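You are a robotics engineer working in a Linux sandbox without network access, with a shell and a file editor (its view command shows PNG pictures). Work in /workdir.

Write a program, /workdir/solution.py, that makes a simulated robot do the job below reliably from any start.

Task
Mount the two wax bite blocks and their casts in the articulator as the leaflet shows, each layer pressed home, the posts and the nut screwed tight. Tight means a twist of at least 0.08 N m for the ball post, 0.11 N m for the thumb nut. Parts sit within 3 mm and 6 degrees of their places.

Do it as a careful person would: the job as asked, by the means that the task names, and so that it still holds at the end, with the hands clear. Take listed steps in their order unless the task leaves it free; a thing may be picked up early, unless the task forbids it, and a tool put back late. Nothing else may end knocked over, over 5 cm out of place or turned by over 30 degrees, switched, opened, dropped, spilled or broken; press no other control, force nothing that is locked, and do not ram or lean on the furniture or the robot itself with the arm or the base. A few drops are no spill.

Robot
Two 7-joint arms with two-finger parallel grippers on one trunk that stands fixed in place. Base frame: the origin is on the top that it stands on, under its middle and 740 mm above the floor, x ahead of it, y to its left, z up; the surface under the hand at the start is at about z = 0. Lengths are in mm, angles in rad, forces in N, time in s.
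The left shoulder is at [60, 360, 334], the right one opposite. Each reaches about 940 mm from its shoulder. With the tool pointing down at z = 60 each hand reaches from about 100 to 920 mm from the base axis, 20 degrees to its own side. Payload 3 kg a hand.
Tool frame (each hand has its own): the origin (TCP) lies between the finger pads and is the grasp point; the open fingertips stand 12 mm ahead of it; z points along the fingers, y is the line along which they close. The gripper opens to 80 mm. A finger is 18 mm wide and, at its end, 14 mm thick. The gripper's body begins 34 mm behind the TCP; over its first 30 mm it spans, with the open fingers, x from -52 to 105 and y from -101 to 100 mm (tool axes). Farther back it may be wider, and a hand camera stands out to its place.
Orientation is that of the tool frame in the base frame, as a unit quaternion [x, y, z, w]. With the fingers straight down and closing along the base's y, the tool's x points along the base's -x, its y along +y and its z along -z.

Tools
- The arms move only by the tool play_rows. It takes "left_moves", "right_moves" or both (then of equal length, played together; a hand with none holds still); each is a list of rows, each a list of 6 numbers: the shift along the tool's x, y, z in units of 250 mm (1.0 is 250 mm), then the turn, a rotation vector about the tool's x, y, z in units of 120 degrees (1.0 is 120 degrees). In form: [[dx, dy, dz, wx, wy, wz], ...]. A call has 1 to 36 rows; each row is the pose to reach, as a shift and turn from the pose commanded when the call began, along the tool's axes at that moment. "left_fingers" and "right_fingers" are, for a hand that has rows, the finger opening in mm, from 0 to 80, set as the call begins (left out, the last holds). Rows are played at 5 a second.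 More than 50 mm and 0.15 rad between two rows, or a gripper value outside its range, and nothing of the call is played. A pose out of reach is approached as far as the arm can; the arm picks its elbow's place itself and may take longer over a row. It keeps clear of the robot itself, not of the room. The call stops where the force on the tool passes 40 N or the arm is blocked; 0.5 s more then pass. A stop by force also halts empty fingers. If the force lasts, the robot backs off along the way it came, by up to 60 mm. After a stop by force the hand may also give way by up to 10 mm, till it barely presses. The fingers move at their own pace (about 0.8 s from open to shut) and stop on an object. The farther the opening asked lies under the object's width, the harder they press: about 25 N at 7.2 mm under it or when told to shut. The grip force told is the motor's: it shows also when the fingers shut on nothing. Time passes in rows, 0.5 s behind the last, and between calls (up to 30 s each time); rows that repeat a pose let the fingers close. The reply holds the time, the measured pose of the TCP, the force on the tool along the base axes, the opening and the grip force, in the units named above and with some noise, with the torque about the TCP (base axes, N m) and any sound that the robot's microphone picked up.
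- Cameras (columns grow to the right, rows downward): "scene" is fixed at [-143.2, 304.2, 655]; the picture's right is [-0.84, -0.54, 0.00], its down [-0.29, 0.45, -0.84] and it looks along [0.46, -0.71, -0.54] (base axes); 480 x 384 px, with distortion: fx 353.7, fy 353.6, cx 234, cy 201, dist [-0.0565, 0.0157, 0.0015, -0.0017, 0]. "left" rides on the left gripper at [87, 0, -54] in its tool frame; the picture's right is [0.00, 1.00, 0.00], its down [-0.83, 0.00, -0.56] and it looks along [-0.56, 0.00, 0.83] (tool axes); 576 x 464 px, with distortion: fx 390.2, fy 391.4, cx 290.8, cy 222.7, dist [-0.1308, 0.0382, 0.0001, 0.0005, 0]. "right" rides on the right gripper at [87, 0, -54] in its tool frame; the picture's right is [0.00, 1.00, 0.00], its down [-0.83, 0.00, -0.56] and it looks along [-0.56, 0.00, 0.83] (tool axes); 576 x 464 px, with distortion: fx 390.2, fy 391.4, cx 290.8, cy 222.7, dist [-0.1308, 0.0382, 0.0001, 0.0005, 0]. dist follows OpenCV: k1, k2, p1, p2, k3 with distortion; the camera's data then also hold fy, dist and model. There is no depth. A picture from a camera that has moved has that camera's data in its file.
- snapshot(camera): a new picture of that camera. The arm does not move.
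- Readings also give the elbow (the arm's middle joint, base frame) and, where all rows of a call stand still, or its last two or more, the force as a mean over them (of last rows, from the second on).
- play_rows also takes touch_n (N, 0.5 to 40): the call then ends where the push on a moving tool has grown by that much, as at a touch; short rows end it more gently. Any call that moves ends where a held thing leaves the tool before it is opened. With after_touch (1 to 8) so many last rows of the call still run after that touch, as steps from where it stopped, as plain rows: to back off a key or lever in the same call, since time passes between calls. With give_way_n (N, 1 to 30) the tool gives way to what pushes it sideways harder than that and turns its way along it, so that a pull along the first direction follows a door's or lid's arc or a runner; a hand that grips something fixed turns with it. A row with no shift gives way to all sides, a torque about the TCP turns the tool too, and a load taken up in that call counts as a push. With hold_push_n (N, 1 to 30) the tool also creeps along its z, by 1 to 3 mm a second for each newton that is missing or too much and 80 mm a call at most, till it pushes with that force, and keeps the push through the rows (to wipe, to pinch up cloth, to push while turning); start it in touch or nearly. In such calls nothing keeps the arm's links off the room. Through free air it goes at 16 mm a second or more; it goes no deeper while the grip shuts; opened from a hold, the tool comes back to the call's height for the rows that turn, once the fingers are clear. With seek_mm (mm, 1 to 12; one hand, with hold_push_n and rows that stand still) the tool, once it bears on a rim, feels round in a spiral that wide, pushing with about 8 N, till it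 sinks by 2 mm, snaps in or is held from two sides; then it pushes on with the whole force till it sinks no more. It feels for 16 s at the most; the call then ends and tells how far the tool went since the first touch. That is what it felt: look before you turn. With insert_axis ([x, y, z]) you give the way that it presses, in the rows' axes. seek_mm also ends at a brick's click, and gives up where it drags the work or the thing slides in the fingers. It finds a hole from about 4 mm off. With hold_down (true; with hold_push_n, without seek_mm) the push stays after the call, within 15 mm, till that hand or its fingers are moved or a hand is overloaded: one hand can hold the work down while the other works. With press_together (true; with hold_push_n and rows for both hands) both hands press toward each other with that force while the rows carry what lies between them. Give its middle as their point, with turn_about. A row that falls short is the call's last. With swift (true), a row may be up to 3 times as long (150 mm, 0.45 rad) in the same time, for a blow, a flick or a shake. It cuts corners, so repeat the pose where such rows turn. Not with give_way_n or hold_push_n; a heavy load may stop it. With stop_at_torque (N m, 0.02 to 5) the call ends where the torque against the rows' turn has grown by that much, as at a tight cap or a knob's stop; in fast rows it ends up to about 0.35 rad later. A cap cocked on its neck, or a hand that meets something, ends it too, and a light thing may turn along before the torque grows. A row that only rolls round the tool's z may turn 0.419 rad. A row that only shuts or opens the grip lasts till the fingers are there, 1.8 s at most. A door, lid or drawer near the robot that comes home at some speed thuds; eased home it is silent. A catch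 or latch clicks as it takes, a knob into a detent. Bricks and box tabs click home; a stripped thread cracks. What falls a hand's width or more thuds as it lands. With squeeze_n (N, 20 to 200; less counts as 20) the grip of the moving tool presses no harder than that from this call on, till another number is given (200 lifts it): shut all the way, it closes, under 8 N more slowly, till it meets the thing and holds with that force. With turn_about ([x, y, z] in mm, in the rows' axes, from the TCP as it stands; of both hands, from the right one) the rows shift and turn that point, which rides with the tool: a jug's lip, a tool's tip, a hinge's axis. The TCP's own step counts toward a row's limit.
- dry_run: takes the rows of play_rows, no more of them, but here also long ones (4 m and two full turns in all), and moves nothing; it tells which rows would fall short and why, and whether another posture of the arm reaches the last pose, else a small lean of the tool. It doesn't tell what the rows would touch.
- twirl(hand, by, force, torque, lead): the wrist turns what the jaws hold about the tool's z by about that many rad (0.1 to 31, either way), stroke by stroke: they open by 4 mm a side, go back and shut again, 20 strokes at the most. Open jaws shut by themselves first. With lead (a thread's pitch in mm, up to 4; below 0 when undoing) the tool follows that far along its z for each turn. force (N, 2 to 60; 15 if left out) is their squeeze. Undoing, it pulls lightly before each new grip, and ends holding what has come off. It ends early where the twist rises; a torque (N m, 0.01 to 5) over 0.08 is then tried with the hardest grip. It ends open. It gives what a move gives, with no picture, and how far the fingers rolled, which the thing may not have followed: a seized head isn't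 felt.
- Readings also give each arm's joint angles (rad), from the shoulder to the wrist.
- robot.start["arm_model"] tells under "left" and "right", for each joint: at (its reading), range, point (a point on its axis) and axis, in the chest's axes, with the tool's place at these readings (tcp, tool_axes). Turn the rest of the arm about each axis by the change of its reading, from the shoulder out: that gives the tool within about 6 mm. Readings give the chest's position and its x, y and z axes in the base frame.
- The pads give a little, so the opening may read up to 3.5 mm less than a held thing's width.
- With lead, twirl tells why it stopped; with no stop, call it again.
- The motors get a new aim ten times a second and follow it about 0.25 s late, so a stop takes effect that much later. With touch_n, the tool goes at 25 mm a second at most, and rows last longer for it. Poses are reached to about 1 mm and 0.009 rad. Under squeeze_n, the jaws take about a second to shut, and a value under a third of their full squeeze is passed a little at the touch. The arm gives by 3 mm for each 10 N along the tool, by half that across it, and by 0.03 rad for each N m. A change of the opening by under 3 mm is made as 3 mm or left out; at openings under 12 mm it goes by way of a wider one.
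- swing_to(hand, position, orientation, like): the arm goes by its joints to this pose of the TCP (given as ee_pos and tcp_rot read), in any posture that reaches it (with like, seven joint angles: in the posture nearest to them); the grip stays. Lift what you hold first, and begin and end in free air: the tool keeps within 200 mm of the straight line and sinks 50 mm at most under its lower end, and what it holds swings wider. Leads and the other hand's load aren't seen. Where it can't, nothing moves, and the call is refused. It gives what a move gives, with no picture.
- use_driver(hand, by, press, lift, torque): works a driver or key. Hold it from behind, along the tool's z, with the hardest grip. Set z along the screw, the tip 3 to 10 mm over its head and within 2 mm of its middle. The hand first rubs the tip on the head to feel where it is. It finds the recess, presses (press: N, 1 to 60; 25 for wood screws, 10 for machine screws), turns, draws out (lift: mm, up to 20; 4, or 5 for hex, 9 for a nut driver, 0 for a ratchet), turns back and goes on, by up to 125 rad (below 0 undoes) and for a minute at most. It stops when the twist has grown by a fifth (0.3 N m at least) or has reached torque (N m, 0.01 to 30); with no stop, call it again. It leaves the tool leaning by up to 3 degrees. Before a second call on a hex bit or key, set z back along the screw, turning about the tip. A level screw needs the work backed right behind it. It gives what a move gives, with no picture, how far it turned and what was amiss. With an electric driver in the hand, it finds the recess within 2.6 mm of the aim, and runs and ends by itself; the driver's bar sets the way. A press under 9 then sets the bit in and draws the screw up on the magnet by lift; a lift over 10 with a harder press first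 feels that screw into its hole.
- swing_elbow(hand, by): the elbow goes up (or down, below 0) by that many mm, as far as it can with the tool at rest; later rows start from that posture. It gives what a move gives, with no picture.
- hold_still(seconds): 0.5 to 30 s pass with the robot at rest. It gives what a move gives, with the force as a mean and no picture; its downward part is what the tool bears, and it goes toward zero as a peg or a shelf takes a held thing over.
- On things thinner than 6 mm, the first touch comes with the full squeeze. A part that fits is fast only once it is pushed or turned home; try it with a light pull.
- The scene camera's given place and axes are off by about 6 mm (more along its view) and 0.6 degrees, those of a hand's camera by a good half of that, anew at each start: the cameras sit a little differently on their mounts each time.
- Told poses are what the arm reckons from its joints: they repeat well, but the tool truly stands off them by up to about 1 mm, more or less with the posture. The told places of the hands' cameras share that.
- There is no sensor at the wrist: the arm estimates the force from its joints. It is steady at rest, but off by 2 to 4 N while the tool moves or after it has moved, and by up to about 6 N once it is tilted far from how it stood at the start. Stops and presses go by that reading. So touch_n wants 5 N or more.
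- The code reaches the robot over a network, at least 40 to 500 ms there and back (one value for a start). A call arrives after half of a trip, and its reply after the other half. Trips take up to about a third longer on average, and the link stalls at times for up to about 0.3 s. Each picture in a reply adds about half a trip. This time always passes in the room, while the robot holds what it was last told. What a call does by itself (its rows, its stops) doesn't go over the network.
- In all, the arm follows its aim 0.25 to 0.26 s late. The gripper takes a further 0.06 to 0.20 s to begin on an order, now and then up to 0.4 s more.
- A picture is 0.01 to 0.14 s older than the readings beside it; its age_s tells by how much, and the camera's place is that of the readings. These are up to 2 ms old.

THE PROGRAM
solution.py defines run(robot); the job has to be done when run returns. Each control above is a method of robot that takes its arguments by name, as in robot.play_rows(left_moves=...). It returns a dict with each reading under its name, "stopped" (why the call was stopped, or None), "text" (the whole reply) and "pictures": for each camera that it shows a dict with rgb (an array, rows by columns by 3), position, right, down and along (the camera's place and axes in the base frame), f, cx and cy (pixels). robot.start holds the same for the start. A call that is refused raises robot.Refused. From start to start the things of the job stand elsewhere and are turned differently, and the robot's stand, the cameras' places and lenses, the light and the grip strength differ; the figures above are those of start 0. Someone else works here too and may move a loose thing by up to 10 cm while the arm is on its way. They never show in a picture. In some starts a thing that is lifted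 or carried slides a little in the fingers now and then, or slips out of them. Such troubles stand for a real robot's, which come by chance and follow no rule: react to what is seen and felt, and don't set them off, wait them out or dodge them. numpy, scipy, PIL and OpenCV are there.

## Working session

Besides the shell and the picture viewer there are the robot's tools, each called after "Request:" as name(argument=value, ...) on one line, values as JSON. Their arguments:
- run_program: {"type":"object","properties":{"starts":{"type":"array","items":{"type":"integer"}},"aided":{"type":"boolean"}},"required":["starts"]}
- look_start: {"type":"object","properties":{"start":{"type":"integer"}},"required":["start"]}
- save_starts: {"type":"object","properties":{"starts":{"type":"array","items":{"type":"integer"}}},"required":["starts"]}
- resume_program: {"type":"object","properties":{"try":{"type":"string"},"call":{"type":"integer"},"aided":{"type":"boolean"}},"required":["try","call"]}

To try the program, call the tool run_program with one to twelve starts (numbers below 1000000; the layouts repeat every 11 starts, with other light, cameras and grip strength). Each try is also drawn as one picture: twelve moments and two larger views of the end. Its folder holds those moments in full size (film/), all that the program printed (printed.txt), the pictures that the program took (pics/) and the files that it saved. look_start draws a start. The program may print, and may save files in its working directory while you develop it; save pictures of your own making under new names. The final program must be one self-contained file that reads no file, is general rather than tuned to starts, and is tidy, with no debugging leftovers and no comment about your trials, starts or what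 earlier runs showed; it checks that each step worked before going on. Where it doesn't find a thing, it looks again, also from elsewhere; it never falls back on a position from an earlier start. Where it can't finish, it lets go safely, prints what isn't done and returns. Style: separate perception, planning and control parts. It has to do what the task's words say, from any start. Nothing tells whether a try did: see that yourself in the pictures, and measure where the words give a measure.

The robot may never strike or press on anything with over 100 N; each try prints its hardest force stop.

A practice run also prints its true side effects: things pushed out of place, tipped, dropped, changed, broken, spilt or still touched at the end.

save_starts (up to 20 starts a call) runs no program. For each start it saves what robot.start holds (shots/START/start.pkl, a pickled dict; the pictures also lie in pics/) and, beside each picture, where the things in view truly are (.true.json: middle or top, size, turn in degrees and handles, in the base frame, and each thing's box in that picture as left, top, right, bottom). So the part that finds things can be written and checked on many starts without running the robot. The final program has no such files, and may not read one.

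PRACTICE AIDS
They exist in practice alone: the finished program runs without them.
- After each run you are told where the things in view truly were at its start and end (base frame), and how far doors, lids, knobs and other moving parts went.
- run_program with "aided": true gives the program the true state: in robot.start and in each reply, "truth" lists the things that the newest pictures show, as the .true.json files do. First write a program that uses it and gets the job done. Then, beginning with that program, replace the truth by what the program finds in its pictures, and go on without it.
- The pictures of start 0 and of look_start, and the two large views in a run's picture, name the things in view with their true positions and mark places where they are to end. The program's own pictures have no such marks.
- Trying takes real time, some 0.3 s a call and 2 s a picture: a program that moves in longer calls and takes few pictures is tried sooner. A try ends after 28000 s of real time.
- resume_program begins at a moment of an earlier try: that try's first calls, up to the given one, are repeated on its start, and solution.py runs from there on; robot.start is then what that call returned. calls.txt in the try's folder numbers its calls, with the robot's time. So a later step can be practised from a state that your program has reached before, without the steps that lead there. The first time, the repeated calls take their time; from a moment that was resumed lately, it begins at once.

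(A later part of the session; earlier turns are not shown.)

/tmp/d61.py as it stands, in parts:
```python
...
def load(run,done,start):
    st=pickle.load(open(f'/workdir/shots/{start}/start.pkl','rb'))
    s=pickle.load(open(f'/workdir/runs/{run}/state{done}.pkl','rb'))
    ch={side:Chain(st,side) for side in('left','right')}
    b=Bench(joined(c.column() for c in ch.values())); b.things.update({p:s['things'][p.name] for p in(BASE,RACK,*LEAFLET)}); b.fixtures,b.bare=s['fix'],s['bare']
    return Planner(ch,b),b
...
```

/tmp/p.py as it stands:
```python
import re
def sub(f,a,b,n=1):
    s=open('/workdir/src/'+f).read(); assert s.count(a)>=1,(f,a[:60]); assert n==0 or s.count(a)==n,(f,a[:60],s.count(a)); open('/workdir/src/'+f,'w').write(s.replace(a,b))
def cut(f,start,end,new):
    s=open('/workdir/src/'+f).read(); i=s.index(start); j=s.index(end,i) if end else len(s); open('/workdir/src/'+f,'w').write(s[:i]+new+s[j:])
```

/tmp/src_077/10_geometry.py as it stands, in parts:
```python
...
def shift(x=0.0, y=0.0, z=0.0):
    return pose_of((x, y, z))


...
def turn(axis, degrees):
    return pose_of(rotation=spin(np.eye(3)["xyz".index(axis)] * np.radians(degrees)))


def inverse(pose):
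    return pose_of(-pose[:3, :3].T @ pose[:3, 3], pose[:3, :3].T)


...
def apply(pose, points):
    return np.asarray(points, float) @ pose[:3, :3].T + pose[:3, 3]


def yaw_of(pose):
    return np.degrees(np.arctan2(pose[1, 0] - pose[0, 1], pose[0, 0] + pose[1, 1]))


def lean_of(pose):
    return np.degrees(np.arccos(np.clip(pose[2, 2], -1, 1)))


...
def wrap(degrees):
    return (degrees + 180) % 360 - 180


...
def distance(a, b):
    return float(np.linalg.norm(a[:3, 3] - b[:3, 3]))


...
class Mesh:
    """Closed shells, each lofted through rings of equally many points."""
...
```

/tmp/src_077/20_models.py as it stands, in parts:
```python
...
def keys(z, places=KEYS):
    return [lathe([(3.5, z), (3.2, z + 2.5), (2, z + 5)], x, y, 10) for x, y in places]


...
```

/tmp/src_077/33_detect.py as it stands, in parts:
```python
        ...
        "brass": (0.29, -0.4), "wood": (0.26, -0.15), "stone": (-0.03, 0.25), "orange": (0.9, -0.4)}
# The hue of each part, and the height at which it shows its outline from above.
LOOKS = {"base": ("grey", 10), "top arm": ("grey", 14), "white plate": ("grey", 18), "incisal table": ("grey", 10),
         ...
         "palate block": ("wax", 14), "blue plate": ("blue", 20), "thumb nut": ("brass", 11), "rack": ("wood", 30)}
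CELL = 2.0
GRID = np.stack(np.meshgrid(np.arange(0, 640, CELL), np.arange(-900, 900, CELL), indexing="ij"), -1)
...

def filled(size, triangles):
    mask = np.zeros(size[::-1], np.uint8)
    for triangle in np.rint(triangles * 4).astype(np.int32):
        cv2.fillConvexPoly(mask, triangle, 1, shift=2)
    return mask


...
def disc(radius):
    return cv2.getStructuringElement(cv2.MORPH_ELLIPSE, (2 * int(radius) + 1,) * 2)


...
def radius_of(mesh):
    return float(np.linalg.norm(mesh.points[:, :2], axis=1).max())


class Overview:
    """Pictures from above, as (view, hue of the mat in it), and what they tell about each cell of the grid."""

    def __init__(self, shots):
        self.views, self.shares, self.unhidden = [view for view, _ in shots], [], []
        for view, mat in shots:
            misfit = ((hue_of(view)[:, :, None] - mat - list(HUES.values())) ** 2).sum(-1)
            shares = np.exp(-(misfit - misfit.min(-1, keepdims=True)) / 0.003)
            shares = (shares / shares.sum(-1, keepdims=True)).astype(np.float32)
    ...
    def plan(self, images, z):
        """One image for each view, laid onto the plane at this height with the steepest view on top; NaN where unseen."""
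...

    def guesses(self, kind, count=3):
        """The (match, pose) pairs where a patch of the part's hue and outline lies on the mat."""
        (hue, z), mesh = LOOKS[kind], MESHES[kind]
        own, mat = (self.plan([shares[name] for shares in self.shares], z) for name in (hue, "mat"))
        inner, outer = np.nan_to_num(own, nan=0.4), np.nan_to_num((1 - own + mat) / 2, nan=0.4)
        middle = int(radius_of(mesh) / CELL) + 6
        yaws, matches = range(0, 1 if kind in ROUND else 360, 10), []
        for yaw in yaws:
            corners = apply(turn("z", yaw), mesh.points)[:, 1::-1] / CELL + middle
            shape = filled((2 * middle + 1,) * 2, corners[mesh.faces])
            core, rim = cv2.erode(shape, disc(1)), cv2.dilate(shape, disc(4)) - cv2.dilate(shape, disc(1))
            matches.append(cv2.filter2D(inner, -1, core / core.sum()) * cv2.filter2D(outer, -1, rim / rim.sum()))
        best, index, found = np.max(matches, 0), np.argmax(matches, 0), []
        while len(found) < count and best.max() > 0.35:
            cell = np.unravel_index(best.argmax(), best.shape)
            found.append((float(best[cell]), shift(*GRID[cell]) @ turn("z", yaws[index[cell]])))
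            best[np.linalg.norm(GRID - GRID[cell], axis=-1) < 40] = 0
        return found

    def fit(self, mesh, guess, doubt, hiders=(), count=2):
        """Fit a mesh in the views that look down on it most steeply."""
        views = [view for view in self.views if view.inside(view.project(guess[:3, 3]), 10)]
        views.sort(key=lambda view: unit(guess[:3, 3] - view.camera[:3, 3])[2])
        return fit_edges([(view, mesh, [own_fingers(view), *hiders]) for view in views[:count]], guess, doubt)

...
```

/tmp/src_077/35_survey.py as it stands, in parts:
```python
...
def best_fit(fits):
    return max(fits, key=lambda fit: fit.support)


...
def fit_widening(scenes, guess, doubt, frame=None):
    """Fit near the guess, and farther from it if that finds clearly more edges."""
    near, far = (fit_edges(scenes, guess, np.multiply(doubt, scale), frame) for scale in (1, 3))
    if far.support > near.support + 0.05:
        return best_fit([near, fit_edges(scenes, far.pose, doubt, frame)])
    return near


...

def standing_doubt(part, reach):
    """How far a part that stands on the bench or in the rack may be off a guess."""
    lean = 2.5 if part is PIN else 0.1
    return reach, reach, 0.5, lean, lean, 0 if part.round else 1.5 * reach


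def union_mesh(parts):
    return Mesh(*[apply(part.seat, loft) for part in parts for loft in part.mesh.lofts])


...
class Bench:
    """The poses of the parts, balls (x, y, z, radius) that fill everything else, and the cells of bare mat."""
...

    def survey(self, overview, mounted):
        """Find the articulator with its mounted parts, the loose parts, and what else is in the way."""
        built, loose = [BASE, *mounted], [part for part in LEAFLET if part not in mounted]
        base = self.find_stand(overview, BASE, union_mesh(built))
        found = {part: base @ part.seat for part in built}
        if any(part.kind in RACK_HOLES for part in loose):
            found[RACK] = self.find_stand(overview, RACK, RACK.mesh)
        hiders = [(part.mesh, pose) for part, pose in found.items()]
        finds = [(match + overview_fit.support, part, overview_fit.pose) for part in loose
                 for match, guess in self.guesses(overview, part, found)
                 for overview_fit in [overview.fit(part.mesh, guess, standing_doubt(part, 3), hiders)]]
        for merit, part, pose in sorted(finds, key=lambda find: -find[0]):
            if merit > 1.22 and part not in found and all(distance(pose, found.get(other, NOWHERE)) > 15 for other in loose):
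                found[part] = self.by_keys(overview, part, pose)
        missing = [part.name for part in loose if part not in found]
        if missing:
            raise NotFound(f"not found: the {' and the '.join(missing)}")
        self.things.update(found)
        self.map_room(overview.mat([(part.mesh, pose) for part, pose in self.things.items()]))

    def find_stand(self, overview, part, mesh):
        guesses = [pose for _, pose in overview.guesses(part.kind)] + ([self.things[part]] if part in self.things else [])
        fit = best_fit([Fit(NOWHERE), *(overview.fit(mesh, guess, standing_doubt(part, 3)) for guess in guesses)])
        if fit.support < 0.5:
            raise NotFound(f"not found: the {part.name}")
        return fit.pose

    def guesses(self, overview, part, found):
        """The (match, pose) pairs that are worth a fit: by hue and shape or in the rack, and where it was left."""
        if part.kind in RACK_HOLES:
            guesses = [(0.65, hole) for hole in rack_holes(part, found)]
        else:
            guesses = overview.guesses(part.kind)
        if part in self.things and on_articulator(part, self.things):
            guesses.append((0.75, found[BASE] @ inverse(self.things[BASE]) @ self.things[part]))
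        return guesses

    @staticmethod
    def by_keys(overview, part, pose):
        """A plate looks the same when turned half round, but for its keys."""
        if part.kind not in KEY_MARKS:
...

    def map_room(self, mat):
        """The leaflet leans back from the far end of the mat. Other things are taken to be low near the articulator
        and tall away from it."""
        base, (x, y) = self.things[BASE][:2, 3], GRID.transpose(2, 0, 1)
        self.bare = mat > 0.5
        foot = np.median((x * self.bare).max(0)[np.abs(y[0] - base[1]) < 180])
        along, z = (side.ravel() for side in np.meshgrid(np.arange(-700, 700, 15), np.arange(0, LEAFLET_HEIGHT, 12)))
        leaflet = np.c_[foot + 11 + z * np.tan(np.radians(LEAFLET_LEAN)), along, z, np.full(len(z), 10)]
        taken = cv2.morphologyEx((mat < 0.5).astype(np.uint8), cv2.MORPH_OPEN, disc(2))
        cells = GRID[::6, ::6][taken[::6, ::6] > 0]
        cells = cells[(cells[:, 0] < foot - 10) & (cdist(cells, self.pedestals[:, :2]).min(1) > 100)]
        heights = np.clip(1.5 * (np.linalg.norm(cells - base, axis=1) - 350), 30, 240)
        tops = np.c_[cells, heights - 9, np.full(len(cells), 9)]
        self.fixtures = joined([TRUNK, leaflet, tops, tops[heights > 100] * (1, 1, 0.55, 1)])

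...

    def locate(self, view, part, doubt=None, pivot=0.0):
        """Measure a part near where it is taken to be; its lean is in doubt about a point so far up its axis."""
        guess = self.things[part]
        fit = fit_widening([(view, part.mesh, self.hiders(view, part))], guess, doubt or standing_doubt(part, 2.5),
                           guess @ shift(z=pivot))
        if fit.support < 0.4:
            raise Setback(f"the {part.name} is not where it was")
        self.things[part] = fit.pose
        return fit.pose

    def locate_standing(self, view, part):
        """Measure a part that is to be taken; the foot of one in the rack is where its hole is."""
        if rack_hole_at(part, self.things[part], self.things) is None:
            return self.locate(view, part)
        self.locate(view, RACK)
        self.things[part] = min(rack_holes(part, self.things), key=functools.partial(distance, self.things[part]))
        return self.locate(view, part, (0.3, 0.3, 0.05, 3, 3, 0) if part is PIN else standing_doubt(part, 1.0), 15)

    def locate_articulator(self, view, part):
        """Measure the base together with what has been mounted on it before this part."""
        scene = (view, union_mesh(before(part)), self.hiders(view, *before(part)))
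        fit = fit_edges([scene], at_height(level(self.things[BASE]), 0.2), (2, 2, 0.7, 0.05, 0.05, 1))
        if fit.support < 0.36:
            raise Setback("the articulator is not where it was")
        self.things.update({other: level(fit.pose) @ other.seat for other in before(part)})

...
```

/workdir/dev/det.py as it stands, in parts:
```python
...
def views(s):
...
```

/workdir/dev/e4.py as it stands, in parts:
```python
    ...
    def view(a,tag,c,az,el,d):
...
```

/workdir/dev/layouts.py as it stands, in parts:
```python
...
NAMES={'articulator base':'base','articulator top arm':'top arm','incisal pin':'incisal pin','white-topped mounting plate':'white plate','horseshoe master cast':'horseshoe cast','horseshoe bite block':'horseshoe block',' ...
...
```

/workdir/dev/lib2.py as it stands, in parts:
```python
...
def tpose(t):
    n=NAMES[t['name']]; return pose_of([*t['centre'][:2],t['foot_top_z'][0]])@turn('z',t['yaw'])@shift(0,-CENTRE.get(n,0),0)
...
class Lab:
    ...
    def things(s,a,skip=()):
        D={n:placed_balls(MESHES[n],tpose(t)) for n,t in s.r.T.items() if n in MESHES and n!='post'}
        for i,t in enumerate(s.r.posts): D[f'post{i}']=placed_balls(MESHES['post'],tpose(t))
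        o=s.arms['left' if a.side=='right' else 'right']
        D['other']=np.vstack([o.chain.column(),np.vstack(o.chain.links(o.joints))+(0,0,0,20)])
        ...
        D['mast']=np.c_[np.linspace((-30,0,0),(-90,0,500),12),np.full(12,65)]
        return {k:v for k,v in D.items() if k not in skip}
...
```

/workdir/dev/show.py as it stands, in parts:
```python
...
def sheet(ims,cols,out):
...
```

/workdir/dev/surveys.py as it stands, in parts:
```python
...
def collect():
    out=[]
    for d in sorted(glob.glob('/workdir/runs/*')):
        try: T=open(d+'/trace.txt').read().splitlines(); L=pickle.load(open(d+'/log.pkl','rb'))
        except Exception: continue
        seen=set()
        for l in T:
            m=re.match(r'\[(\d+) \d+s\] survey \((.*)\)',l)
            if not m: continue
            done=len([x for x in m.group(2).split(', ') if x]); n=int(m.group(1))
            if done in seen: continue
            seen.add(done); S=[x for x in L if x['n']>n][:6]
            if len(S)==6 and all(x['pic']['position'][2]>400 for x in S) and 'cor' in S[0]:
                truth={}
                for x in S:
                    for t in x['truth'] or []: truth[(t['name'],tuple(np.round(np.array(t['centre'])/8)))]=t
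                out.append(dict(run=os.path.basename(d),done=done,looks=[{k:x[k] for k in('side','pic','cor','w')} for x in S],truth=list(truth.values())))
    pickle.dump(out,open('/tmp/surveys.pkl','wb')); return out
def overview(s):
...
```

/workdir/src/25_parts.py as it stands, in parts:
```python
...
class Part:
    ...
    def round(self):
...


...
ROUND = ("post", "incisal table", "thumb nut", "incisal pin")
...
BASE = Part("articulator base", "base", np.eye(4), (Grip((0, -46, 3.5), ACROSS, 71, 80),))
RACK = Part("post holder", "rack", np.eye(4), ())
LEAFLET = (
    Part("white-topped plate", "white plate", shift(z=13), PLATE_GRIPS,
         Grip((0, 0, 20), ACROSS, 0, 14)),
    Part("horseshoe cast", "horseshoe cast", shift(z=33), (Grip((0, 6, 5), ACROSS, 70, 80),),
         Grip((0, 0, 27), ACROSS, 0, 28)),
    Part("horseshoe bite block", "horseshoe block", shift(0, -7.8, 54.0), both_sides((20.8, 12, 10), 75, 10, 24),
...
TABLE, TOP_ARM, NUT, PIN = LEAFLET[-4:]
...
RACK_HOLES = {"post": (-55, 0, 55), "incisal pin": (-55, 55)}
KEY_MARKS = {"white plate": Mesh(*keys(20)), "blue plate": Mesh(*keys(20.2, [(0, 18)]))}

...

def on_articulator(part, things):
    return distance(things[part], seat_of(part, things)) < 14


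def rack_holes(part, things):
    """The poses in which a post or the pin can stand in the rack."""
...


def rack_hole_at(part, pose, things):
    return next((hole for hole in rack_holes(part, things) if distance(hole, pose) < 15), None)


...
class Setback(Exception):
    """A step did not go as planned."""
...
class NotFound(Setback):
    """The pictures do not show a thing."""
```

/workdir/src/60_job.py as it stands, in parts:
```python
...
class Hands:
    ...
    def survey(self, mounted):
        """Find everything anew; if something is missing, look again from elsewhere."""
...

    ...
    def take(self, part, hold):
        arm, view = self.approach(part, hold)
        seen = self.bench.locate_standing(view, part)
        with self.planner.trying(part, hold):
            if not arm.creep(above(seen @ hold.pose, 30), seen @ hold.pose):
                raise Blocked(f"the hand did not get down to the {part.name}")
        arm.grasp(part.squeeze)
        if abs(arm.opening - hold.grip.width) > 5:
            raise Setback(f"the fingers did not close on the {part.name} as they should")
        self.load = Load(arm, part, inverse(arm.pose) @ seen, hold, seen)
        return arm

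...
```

View /tmp/a.png

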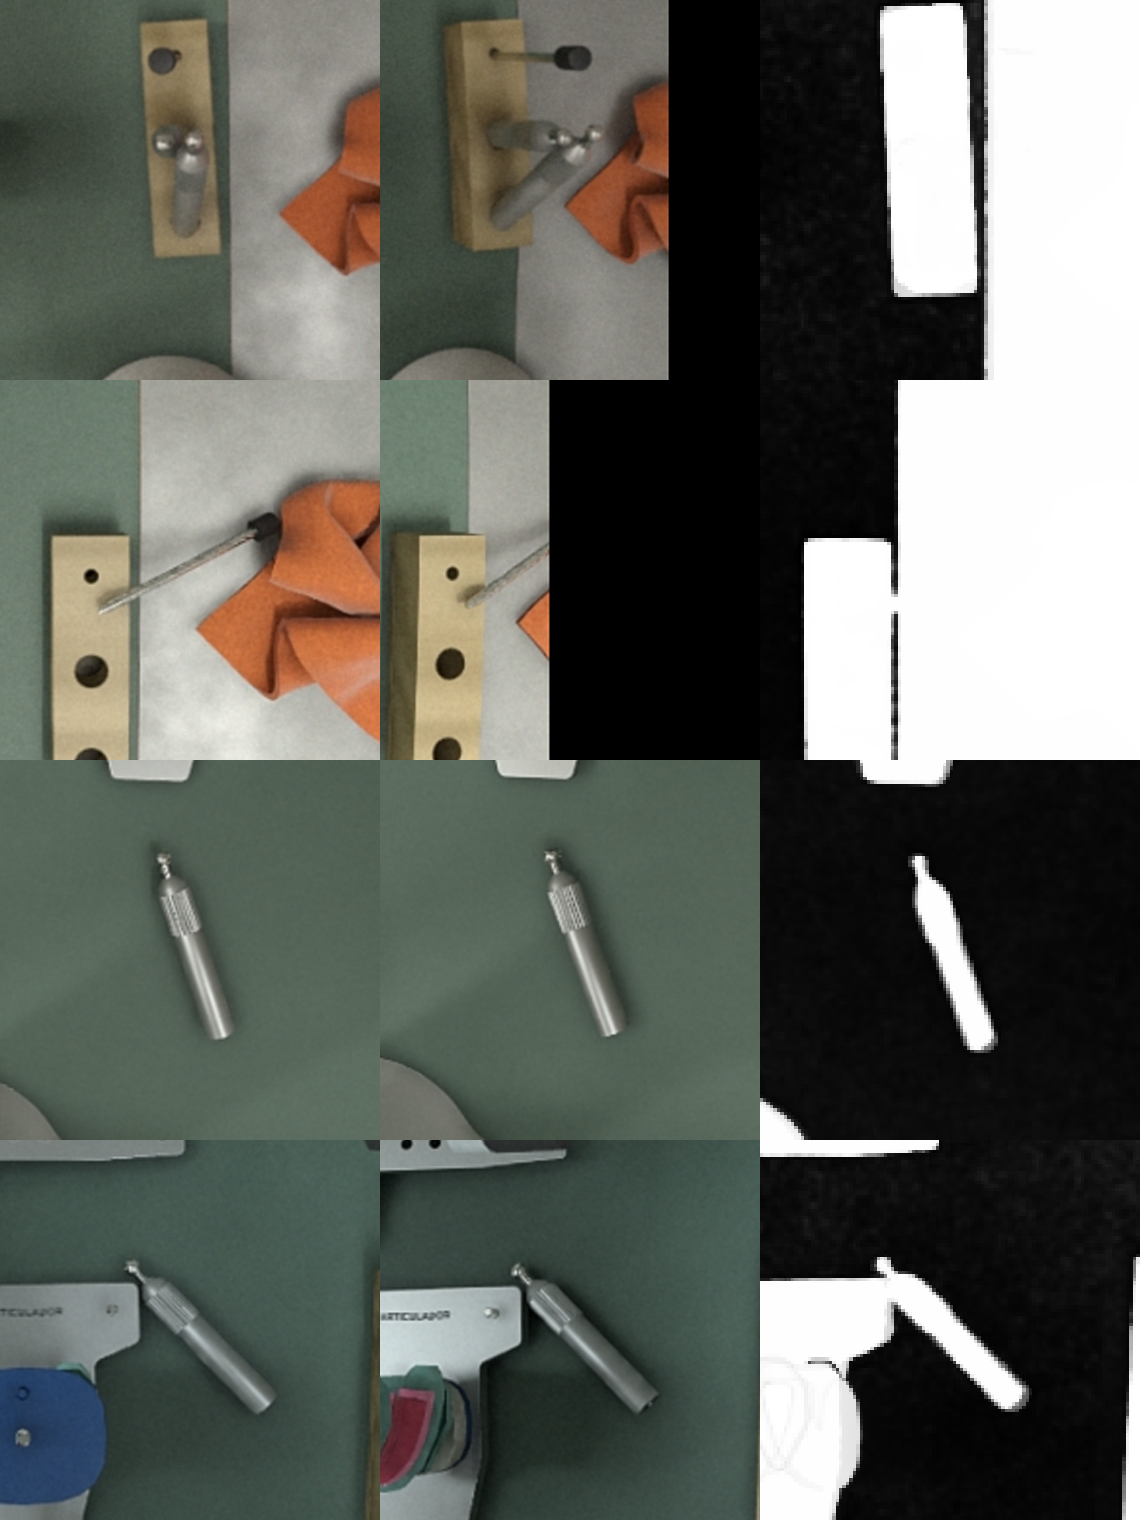

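```bash
cd /workdir; for r in 034_start40 034_start44 043_start59 043_start54; do echo == $r; n=$(grep -n 'SETBACK not found' runs/$r/trace.txt | head -1 | cut -d: -f1); head -$n runs/$r/trace.txt | grep -v 'fit ' | tail -11 | cut -c1-170; done
```

```text
== 034_start40
[195 324s] towards_mounting first ball post . -> <first ball post 0.4 l w18 y60 t-7 r0 > l w18 y200 t-7 r0 @[ 342.  -202.2   13.1  -88.2    0. ]>
[195 324s] take first ball post l w18 y60 t-7 r0
[204 345s]    grasp w=17.0 f=28.7
[205 348s] SETBACK there is no free way for the left arm
[205 348s] come_clear
[206 351s] set_down [ 236.8 -375.8    5.6   92.8    0. ] l w18 y60 t-7 r0
[212 364s]    ! stopped in row 7 (left hand): the force on the tool changed by as much as was asked; the commanded pose now lies on the row's line, as far along as the to
[212 364s] SETBACK the spot for the first ball post is not free
[213 365s]    ! stopped in row 2 (left hand): the force on the tool changed by as much as was asked; the commanded pose now lies on the row's line, as far along as the to
[216 373s] survey (white-topped plate, horseshoe cast, horseshoe bite block, palate bite block, keyed cast, blue-topped plate)
[230 393s] SETBACK not found: the second ball post
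== 034_start44
[615 1724s]    ! heard: snap
[620 1732s]    press over floor 7.7:0(1) 6.8:0(1) 5.8:0(1) 5.7:3(1) 5.6:5(2)
[621 1733s] lower [ 334.6 -468.9  154.7  -26.3  164.2] -> 54.72
[624 1739s] SETBACK the top arm is not where it was
[624 1739s] come_clear
[625 1746s] set_down [ 270.2 -668.6    5.1   90.5    0. ] r w14 y220 t18 r0
[630 1753s]    ! stopped in row 7 (right hand): the force on the tool changed by as much as was asked; the commanded pose now lies on the row's line, as far along as the 
[630 1753s] SETBACK the spot for the incisal pin is not free
[631 1755s]    ! stopped in row 2 (right hand): the force on the tool changed by as much as was asked; the commanded pose now lies on the row's line, as far along as the 
[633 1760s] survey (white-topped plate, horseshoe cast, horseshoe bite block, palate bite block, keyed cast, blue-topped plate, first ball post, second ball post, incisal
[649 1786s] SETBACK not found: the articulator base
== 043_start59
[341 712s] put_on r w18 y100 t10 r0
[342 713s]    ! stopped in row 5 (right hand): the force on the tool changed by as much as was asked; the commanded pose now lies on the row's line, as far along as the t
[342 713s] SETBACK the second ball post touched something on its way
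[342 713s] come_clear
[343 715s] set_down [ 232.4 -688.1    5.9   83.4    0. ] r w18 y120 t10 r0
[349 725s]    ! stopped in row 2 (right hand): the force on the tool changed by as much as was asked; the commanded pose now lies on the row's line, as far along as the t
[350 742s]    ! the right tool went since the first touch: [0.3, 0.4, -2.0]
[350 742s] SETBACK the spot for the second ball post is not free
[351 743s]    ! stopped in row 2 (right hand): the force on the tool changed by as much as was asked; the commanded pose now lies on the row's line, as far along as the t
[354 750s] survey (white-topped plate, horseshoe cast, horseshoe bite block, palate bite block, keyed cast, blue-topped plate, first ball post)
[369 768s] SETBACK not found: the second ball post
== 043_start54
[734 1854s] survey (white-topped plate, horseshoe cast, horseshoe bite block, palate bite block, keyed cast, blue-topped plate, first ball post, second ball post, incisal
[748 1880s] ===== incisal pin
[748 1880s] towards_mounting incisal pin . -> <incisal pin 0.1 l w14 y220 t-7 r0 > l w14 y200 t-7 r0 @[ 219.5 -168.2   25.2  -93.1    0.1]>
[748 1880s] take incisal pin l w14 y220 t-7 r0
[756 1913s]    grasp w=12.9 f=37.2
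[759 1924s]    ! heard: thud, thud | stopped (left hand): the held thing left the tool; the commanded pose is now the measured one
[759 1924s] SETBACK the left arm was stopped on its way
[759 1924s] come_clear
[759 1924s] SETBACK the incisal pin slipped out of the fingers
[759 1924s] survey (white-topped plate, horseshoe cast, horseshoe bite block, palate bite block, keyed cast, blue-topped plate, first ball post, second ball post, incisal
[773 1946s] SETBACK not found: the incisal pin
```

```bash
cd /workdir; sed -n 15,135p src/10_geometry.py | grep -v '^$' | sed -n 28,100p
```

```text
    return np.degrees(np.arctan2(pose[1, 0] - pose[0, 1], pose[0, 0] + pose[1, 1]))
def lean_of(pose):
    return np.degrees(np.arccos(np.clip(pose[2, 2], -1, 1)))
def level(pose):
    return pose_of(pose[:3, 3]) @ turn("z", yaw_of(pose))
def at_height(pose, z):
    return pose_of((pose[0, 3], pose[1, 3], z), pose[:3, :3])
def above(pose, height):
    return shift(z=height) @ pose
def wrap(degrees):
    return (degrees + 180) % 360 - 180
def unit(vectors):
    return vectors / np.maximum(np.linalg.norm(vectors, axis=-1, keepdims=True), 1e-9)
def distance(a, b):
    return float(np.linalg.norm(a[:3, 3] - b[:3, 3]))
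def angle(a, b):
    return float(np.degrees(np.linalg.norm(spin_of(inverse(a) @ b))))
def between(a, b, share):
    rotation = a[:3, :3] @ spin(spin_of(inverse(a) @ b) * share)
    return pose_of(a[:3, 3] + share * (b[:3, 3] - a[:3, 3]), rotation)
class Mesh:
    """Closed shells, each lofted through rings of equally many points."""
    CREASE = np.cos(np.radians(55))
    def __init__(self, *lofts):
        self.lofts = [np.asarray(loft, float) for loft in lofts]
        points, faces, count = [], [], 0
        for loft in self.lofts:
            shell_points, shell_faces = self._shell(loft)
            points.append(shell_points)
            faces.append(shell_faces + count)
            count += len(shell_points)
        self.points, self.faces = np.vstack(points), np.vstack(faces)
        a, b, c = self.points[self.faces].transpose(1, 0, 2)
        self.normals = unit(np.cross(b - a, c - a))
        sides = np.sort(self.faces[:, [0, 1, 1, 2, 2, 0]].reshape(-1, 2), axis=1)
        order = np.lexsort(sides.T)
        self.edges, self.edge_faces = sides[order[::2]], (order // 3).reshape(-1, 2)
        first, second = self.normals[self.edge_faces].transpose(1, 0, 2)
        self.creases = (first * second).sum(1) < self.CREASE
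    @staticmethod
    def _shell(loft):
        rings, size = loft.shape[:2]
        points = np.vstack([loft.reshape(-1, 3), loft[0].mean(0), loft[-1].mean(0)])
        here, beside = np.arange(size), (np.arange(size) + 1) % size
        last, hub = (rings - 1) * size, np.full(size, rings * size)
        faces = [np.c_[beside, here, hub], np.c_[last + here, last + beside, hub + 1]]
        for start in range(0, last, size):
            faces += [np.c_[here, beside, beside + size] + start, np.c_[here, beside + size, here + size] + start]
        faces = np.vstack(faces)
        return points, faces if np.linalg.det(points[faces]).sum() > 0 else faces[:, ::-1]
```

```bash
cd /workdir; cat > /tmp/e.py <<'E'
import sys; sys.path.insert(0,'/tmp')
from p import *
cut('33_detect.py','# The hue of each part','CELL = 2.0','''# The height at which each part shows its outline from above, and its hues.
LOOKS = {"base": (10, "grey"), "top arm": (14, "grey"), "white plate": (18, "grey"), "incisal table": (10, "grey"),
         "horseshoe cast": (14, "teal"), "keyed cast": (17, "teal"), "horseshoe block": (8, "wax"),
         "palate block": (14, "wax"), "blue plate": (20, "blue"), "thumb nut": (11, "brass", "wood"), "rack": (30, "wood")}
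KIT_RADIUS = 480.0
''')
sub('33_detect.py','''def filled(size''','''def contrast_of(view):
    """How much (0 to 1) each pixel stands out from the ground round it."""
    ground = cv2.medianBlur(view.rgb.astype(np.uint8), 51)
    ratio = np.log((cv2.GaussianBlur(view.rgb, (0, 0), 1.0) + 6) / (ground + 6.0))
    return (1 - np.exp(-(ratio.mean(-1) / 0.22) ** 2 - ratio.var(-1) / 0.0012)).astype(np.float32)


def filled(size''')
sub('33_detect.py','''class Overview:''','''def best_places(mesh, inner, outer, yaws, count, near):
    """The (match, pose) pairs where the mesh's outline best covers one map of the grid and is ringed by another."""
    middle, matches = int(radius_of(mesh) / CELL) + 6, []
    inner, outer = np.nan_to_num(inner, nan=0.4), np.nan_to_num(outer, nan=0.4)
    for yaw in yaws:
        corners = apply(turn("z", yaw), mesh.points)[:, 1::-1] / CELL + middle
        shape = filled((2 * middle + 1,) * 2, corners[mesh.faces])
        core, rim = cv2.erode(shape, disc(1)), cv2.dilate(shape, disc(4)) - cv2.dilate(shape, disc(1))
        matches.append(cv2.filter2D(inner, -1, core / core.sum()) * cv2.filter2D(outer, -1, rim / rim.sum()))
    best, index, found = np.max(matches, 0), np.argmax(matches, 0), []
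    if near is not None:
        best[np.linalg.norm(GRID - near[:2, 3], axis=-1) > KIT_RADIUS] = 0
    while len(found) < count and best.max() > 0.35:
        cell = np.unravel_index(best.argmax(), best.shape)
        found.append((float(best[cell]), shift(*GRID[cell]) @ turn("z", yaws[index[cell]])))
        best[np.linalg.norm(GRID - GRID[cell], axis=-1) < 40] = 0
    return found


class Overview:''')
cut('33_detect.py','    def guesses(self, kind','    def fit(self, mesh','''    def guesses(self, kind, near=None):
        """The (match, pose) pairs where a patch of the part's hue and outline lies on the mat."""
        z, *hues = LOOKS[kind]
        own = self.plan([sum(shares[hue] for hue in hues) for shares in self.shares], z)
        mat = self.plan([shares["mat"] for shares in self.shares], z)
        return best_places(MESHES[kind], own, (1 - own + mat) / 2, range(0, 1 if kind in ROUND else 360, 10), 3, near)

    def rod_guesses(self, kind, near):
        """The (match, pose) pairs where something of the outline of a fallen rod stands out from its ground."""
        mesh = Mesh(*[apply(LYING[kind], loft) for loft in MESHES[kind].lofts])
        own = self.plan([contrast_of(view) for view in self.views], LYING[kind][2, 3])
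        return [(match, place @ turn("z", yaw) @ LYING[kind])
                for match, place in best_places(mesh, own, 1 - own, range(0, 360, 4), 5, near) for yaw in (0, 180)]

''')
sub('25_parts.py','''KEY_MARKS =''','''LYING = {"post": shift(z=9.2) @ turn("y", 90) @ shift(z=-58), "incisal pin": shift(z=4.9) @ turn("y", 87.8) @ shift(z=-63.5)}
KEY_MARKS =''')
sub('25_parts.py','''def on_articulator''','''def lies(pose):
    return lean_of(pose) > 45


def on_articulator''')
cut('35_survey.py','def standing_doubt','def union_mesh','''def resting_doubt(part, pose, reach):
    """How far a part that stands or lies on the bench, or stands in the rack, may be off a guess; and the frame of that."""
    if lies(pose):
        return (1, reach, reach, reach, 1, 0), pose @ shift(z=60)
    lean = 3.0 if part is PIN else 0.1
    return (reach, reach, 0.5, lean, lean, 0 if part.round else 1.5 * reach), pose


''')
sub('33_detect.py','''    def fit(self, mesh, guess, doubt, hiders=(), count=2):''','''    def fit(self, mesh, guess, doubt, frame=None, hiders=()):''')
sub('33_detect.py','for view in views[:count]], guess, doubt)','for view in views[:2]], guess, doubt, frame)')
cut('35_survey.py','    def survey(self, overview, mounted):','    def map_room','''    def survey(self, overview, mounted):
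        """Find the articulator with its mounted parts, the loose parts, and what else is in the way."""
        built, loose = [BASE, *mounted], [part for part in LEAFLET if part not in mounted]
        base = self.find_stand(overview, BASE, union_mesh(built))
        found = {part: base @ part.seat for part in built}
        if any(part.kind in RACK_HOLES for part in loose):
            found[RACK] = self.find_stand(overview, RACK, RACK.mesh)
        self.find_loose(overview, found, [(part, *guess) for part in loose for guess in self.guesses(overview, part, found)])
        self.find_loose(overview, found, [(part, *guess) for part in loose if part not in found and part.kind in LYING
                                          for guess in overview.rod_guesses(part.kind, base)])
        missing = [part.name for part in loose if part not in found]
        if missing:
            raise NotFound(f"not found: the {' and the '.join(missing)}")
        self.things.update(found)
        self.map_room(overview.mat([(part.mesh, pose) for part, pose in self.things.items()]))

    def find_stand(self, overview, part, mesh):
        guesses = [pose for _, pose in overview.guesses(part.kind)] + ([self.things[part]] if part in self.things else [])
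        fit = best_fit([Fit(NOWHERE), *(overview.fit(mesh, guess, *resting_doubt(part, guess, 3)) for guess in guesses)])
        if fit.support < 0.5:
            raise NotFound(f"not found: the {part.name}")
        return fit.pose

    def guesses(self, overview, part, found):
        """The (match, pose) pairs that are worth a fit: by hue and shape or in the rack, and where it was left."""
        if part.kind in RACK_HOLES:
            guesses = [(0.7, hole) for hole in rack_holes(part, found)]
        else:
            guesses = overview.guesses(part.kind, found[BASE])
        if part in self.things and on_articulator(part, self.things):
            guesses.append((0.8, found[BASE] @ inverse(self.things[BASE]) @ self.things[part]))
        elif part in self.things and self.things[part][2, 3] < 2:
            guesses.append((0.6, self.things[part]))
        return guesses

    def find_loose(self, overview, found, guesses):
        """Fit the (part, match, pose) guesses, and add the best one for each part and place to what is found."""
        hiders = [(part.mesh, pose) for part, pose in found.items() if part is RACK or on_articulator(part, found)]
        finds = [(on_articulator(part, {**found, part: fit.pose}), match + fit.support, part, fit.pose)
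                 for part, match, guess in guesses
                 for fit in [overview.fit(part.mesh, guess, *resting_doubt(part, guess, 3), hiders)] if fit.support > 0.47]
        for _, merit, part, pose in sorted(finds, key=lambda find: find[:2], reverse=True):
            rivals = [found[other] for other in found if other is not RACK and not on_articulator(other, found)]
            if merit > 1.25 and part not in found and all(distance(pose, rival) > 15 for rival in rivals):
                found[part] = self.by_keys(overview, part, pose)

    @staticmethod
    def by_keys(overview, part, pose):
        """A plate looks the same when turned half round, but for its keys."""
        if part.kind not in KEY_MARKS:
            return pose
        ways = [overview.fit(part.mesh, way, *resting_doubt(part, way, 3)).pose for way in (pose, pose @ turn("z", 180))]
        return max(ways, key=lambda way: overview.fit(KEY_MARKS[part.kind], way, (0.7, 0.7, 0.3, 0.1, 0.1, 2)).support)

''')
cut('35_survey.py','    def locate(self, view, part','    def locate_articulator','''    def locate(self, view, part, doubt=None, pivot=0.0):
        """Measure a part near where it is taken to be; its lean is in doubt about a point so far up its axis."""
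        guess = self.things[part]
        doubt, frame = (doubt, guess @ shift(z=pivot)) if doubt else resting_doubt(part, guess, 2.5)
        fit = fit_widening([(view, part.mesh, self.hiders(view, part))], guess, doubt, frame)
        if fit.support < 0.4:
            raise Setback(f"the {part.name} is not where it was")
        self.things[part] = fit.pose
        return fit.pose

    def locate_resting(self, view, part):
        """Measure a part that is to be taken; the foot of one in the rack is where its hole is."""
        if rack_hole_at(part, self.things[part], self.things) is None:
            return self.locate(view, part)
        self.locate(view, RACK)
        self.things[part] = min(rack_holes(part, self.things), key=functools.partial(distance, self.things[part]))
        return self.locate(view, part, (0.3, 0.3, 0.05, 3, 3, 0) if part is PIN else (1, 1, 0.5, 0.1, 0.1, 0), 15)

''')
sub('60_job.py','locate_standing','locate_resting')
sub('25_parts.py','if distance(hole, pose) < 15), None)','if distance(hole, pose) < 15 and not lies(pose)), None)')
E
python3 /tmp/e.py; grep -n standing_doubt src/*.py dev/rig.py
sed -i 's/if done in seen: continue/if done in seen and "54" not in d: continue/' dev/surveys.py; python3 dev/surveys.py >/dev/null
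cat > /tmp/ly.py <<'E'
import sys,pickle,time; sys.path.insert(0,'/workdir/dev')
from surveys import *
from show import sheet,crop
np.set_printoptions(precision=1,suppress=True)
S=pickle.load(open('/tmp/surveys.pkl','rb')); ims=[]; seen=set()
for s in S:
    for t in s['truth']:
        if t['name'] in('ball post','incisal pin') and t['tilt']>60 and s['run'] not in seen:
            seen.add(s['run']); print(s['run'],s['done'],t['centre'],t['yaw'],t['tilt']); O=overview(s); c=np.array(t['centre'])
            part=PIN if 'pin' in t['name'] else LEAFLET[6]; t0=time.time()
            base=[x for x in s['truth'] if 'base' in x['name']]; near=shift(*base[0]['centre']) if base else shift(*c)
            for m,g in O.rod_guesses(part.kind,near):
                f=O.fit(part.mesh,g,*resting_doubt(part,g,3)); print('   ',round(m,2),round(f.support,2),f.count,apply(f.pose,(0,0,60)),round(lean_of(f.pose)))
            print(time.time()-t0)
            p=O.plan([contrast_of(v) for v in O.views],7); i,j=((c[:2]-GRID[0,0])/CELL).astype(int)
            ims.append(cv2.resize(np.dstack([np.nan_to_num(p[i-70:i+70,j-70:j+70])*255]*3).astype(np.uint8),(280,280),interpolation=0)[::-1,::-1])
sheet(ims,4,'/tmp/a.png')
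E
python3 /tmp/ly.py
```

```text
034_start44 11 [278.0, -731.0, 25.0] 51.0 107
    0.82 0.48 169 [ 178.9 -702.2    2.4] 88
    0.82 0.47 163 [ 163.3 -701.9    6.4] 86
    0.7 0.51 166 [ 207.8 -701.7    7.3] 88
    0.7 0.49 173 [ 210.2 -702.     3.8] 86
    0.68 0.35 78 [ 119.5 -699.6    4.7] 89
    0.68 0.45 166 [ 137.5 -702.4    1.5] 89
    0.68 0.63 163 [ 178.8 -648.4    1.8] 88
    0.68 0.72 170 [ 192.8 -648.2    2. ] 89
    0.67 0.71 173 [ 244.1 -647.9    2. ] 89
    0.67 0.77 167 [ 234.6 -647.9    2.1] 90
3.391110897064209
043_start54 11 [226.0, -292.0, 5.0] 83.0 88
    0.79 0.88 174 [ 229.1 -293.2    5.8] 88
    0.79 0.75 168 [ 220.5 -291.7    6.5] 91
    0.73 0.49 174 [ 245.1 -348.8    7. ] 89
    0.73 0.45 169 [ 238.8 -354.7    7.1] 89
    0.7 0.51 173 [ 287.5 -349.5    6.7] 89
    0.7 0.52 174 [ 293.6 -349.6    6.7] 89
    0.65 0.38 88 [ 520.8 -403.5    4.6] 88
    0.65 0.38 82 [ 531.2 -403.4    4.8] 87
    0.64 0.5 171 [ 364.6 -403.6    1.7] 90
    0.64 0.54 172 [ 354.4 -403.5    1.7] 88
3.1341769695281982
043_start59 7 [213.0, -503.0, 9.0] 109.0 90
    0.71 0.5 163 [ 201.6 -666.2   13.6] 92
    0.71 0.45 149 [ 211.  -671.3    7.6] 90
    0.7 0.52 153 [ 277.2 -674.3   14.2] 91
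    0.7 0.35 152 [ 272.2 -675.5    9.9] 89
    0.62 0.62 152 [ 216.7 -508.1    9.1] 91
    0.62 0.54 163 [ 209.3 -511.     8.3] 90
    0.61 0.53 134 [ 539.7 -273.5    9.6] 90
    0.61 0.59 137 [ 539.5 -274.     9.8] 90
    0.59 0.71 125 [ 557.3 -473.1    9.2] 90
    0.59 0.61 122 [ 557.1 -476.1    9.4] 90
3.0211374759674072
073_start60 6 [361.0, -248.0, 9.0] 135.0 90
    0.59 0.28 164 [ 252.4 -127.4   10. ] 89
    0.59 0.26 153 [ 256.6 -124.4   10.5] 90
    0.58 0.3 159 [364.3 300.6  10.4] 91
    0.58 0.31 155 [356.8 293.2   7.7] 90
    0.57 0.59 115 [551.5  10.1   9.5] 90
    0.57 0.53 120 [551.3  -3.6   9.4] 90
    0.56 0.32 156 [356.4 213.5   8.4] 91
    0.56 0.32 156 [353.5 217.2   8.6] 90
    0.56 0.36 163 [ 252.9 -172.    12.8] 89
    0.56 0.31 154 [ 255.6 -174.1    9.5] 92
3.3101513385772705
```

View /tmp/a.png

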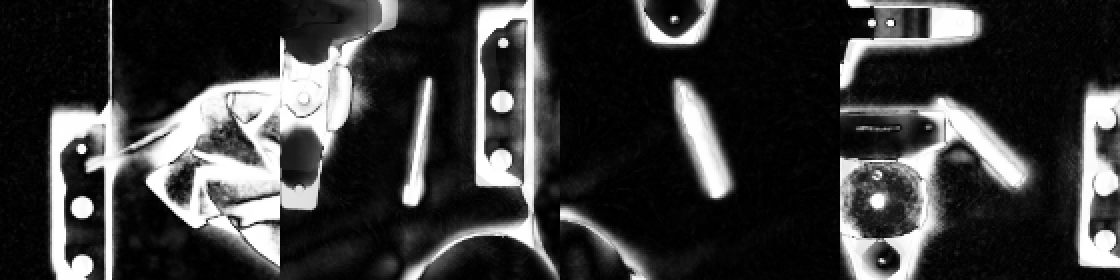

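```bash
cd /workdir; cat > /tmp/e.py <<'E'
import sys; sys.path.insert(0,'/tmp')
from p import *
cut('33_detect.py','def contrast_of','def filled','')
cut('33_detect.py','    def rod_guesses','    def fit(self, mesh','''    def rod_guesses(self, kind, near):
        """The (match, pose) pairs where something of the outline of a fallen rod lies on the mat."""
        mesh = Mesh(*[apply(LYING[kind], loft) for loft in MESHES[kind].lofts])
        mat = self.plan([shares["mat"] for shares in self.shares], LYING[kind][2, 3])
        return [(match - 0.03 * bool(yaw), place @ turn("z", yaw) @ LYING[kind])
                for match, place in best_places(mesh, 1 - mat, mat, range(0, 360, 4), 3, near) for yaw in (0, 180)]

''')
E
python3 /tmp/e.py; sed -i '/contrast_of/,$d' /tmp/ly.py; python3 /tmp/ly.py
```

```text
034_start44 11 [278.0, -731.0, 25.0] 51.0 107
    0.52 0.72 171 [ 192.8 -648.2    2. ] 89
    0.49 0.66 163 [ 184.4 -648.3    1.9] 88
    0.52 0.76 168 [ 225.1 -648.     2.1] 90
    0.49 0.72 173 [ 237.6 -647.9    2. ] 88
    0.51 0.52 172 [ 195.1 -514.7    7.5] 88
    0.48 0.53 167 [ 186.4 -504.7    7.4] 88
2.929023027420044
043_start54 11 [226.0, -292.0, 5.0] 83.0 88
    0.93 0.88 174 [ 229.1 -293.2    5.8] 88
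    0.9 0.75 168 [ 220.5 -291.7    6.5] 91
    0.63 0.47 173 [ 268.8 -299.1    4.5] 88
    0.6 0.49 171 [ 262. -298.    6.] 89
    0.59 0.46 165 [ 177.3 -284.6    7. ] 88
    0.56 0.53 171 [ 185.1 -286.3    7.6] 88
2.922527313232422
043_start59 7 [213.0, -503.0, 9.0] 109.0 90
    0.94 0.62 152 [ 216.8 -508.1    9.2] 91
    0.91 0.53 156 [ 206.4 -510.1    9.3] 89
    0.67 0.39 162 [ 173.8 -522.4    9.9] 90
    0.64 0.4 150 [ 177.5 -521.2    9.9] 90
    0.55 0.48 152 [ 405.8 -226.1   12. ] 91
    0.52 0.34 162 [ 412.6 -225.4   11.6] 90
2.678767681121826
073_start60 6 [361.0, -248.0, 9.0] 135.0 90
    0.88 0.85 157 [ 359.5 -246.3    8.4] 90
    0.85 0.69 151 [ 354.9 -250.9    8.6] 90
    0.64 0.54 158 [ 327.3 -278.2    9. ] 90
    0.61 0.48 158 [ 331.8 -273.8    9.1] 90
    0.55 0.45 128 [ 480.6 -204.4    9.8] 89
    0.52 0.31 111 [ 480.8 -197.5    9.6] 91
2.6114697456359863
```

```bash
cd /workdir; cat > /tmp/e.py <<'E'
import sys; sys.path.insert(0,'/tmp')
from p import *
cut('33_detect.py','        return [(match - 0.03','    def fit(self, mesh','''        places = best_places(mesh, 1 - mat, mat, range(0, 360, 4), 3, near)
        return [(match, place @ turn("z", yaw) @ LYING[kind]) for match, place in places if match > 0.7 for yaw in (0, 180)]

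''')
E
python3 /tmp/e.py; cat > /tmp/ev2.py <<'E'
import sys,pickle,time; sys.path.insert(0,'/workdir/dev')
from surveys import *
from lib2 import NAMES,tpose
from multiprocessing import Pool
import core
S=[s for s in pickle.load(open('/tmp/surveys.pkl','rb')) if s['truth']]
def one(s):
    O=overview(s); b=Bench(np.array([[60,360,0,101],[60,-360,0,101.]])); out=[]; low=[]
    f0=O.fit
    def fit(mesh,g,*a,**k):
        f=f0(mesh,g,*a,**k)
        if mesh in(PIN.mesh,LEAFLET[6].mesh) and not lies(g): low.append(('pin' if mesh is PIN.mesh else 'post',round(f.support,2),any(t['name'].endswith('pin' if mesh is PIN.mesh else 'post') and np.linalg.norm(np.array(t['centre'][:2])-g[:2,3])<12 for t in s['truth'])))
        return f
    O.fit=fit
    try: b.survey(O,list(LEAFLET[:s['done']]))
    except NotFound as e: return f"{s['run']}:{s['done']} {e}",low
    for p,q in b.things.items():
        tr=[t for t in s['truth'] if NAMES.get(t['name'])==p.kind]
        if not tr: continue
        if p.round: d=min(np.linalg.norm(apply(q,(0,0,p.mesh.points[:,2].max()/2))[:2]-t['centre'][:2]) for t in tr); y=0
        else: d=np.linalg.norm(tpose(tr[0])[:2,3]-q[:2,3]); y=abs(wrap(2*(yaw_of(q)-tr[0]['yaw']))/2 if p is RACK else wrap(yaw_of(q)-tr[0]['yaw']))
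        if d>4.5 or y>5: out.append(f'{p.name} {d:.0f} y{y:.0f}')
    return (f"{s['run']}:{s['done']} {out}" if out else ''),low
if __name__=='__main__':
    cv2.setNumThreads(1)
    with Pool(2) as p: R=p.map(one,S)
    print('\n'.join(r for r,_ in R if r)); L=set(sum((l for _,l in R),[]))
    for k in('pin','post'): print(k,'true low',sorted(s for a,s,t in L if a==k and t)[:6],'false high',sorted(s for a,s,t in L if a==k and not t)[-6:])
E
(OMP_NUM_THREADS=1 python3 /tmp/ev2.py > /tmp/ev2.txt 2>&1 &) ; sleep 5; echo started
```

```text
started
```

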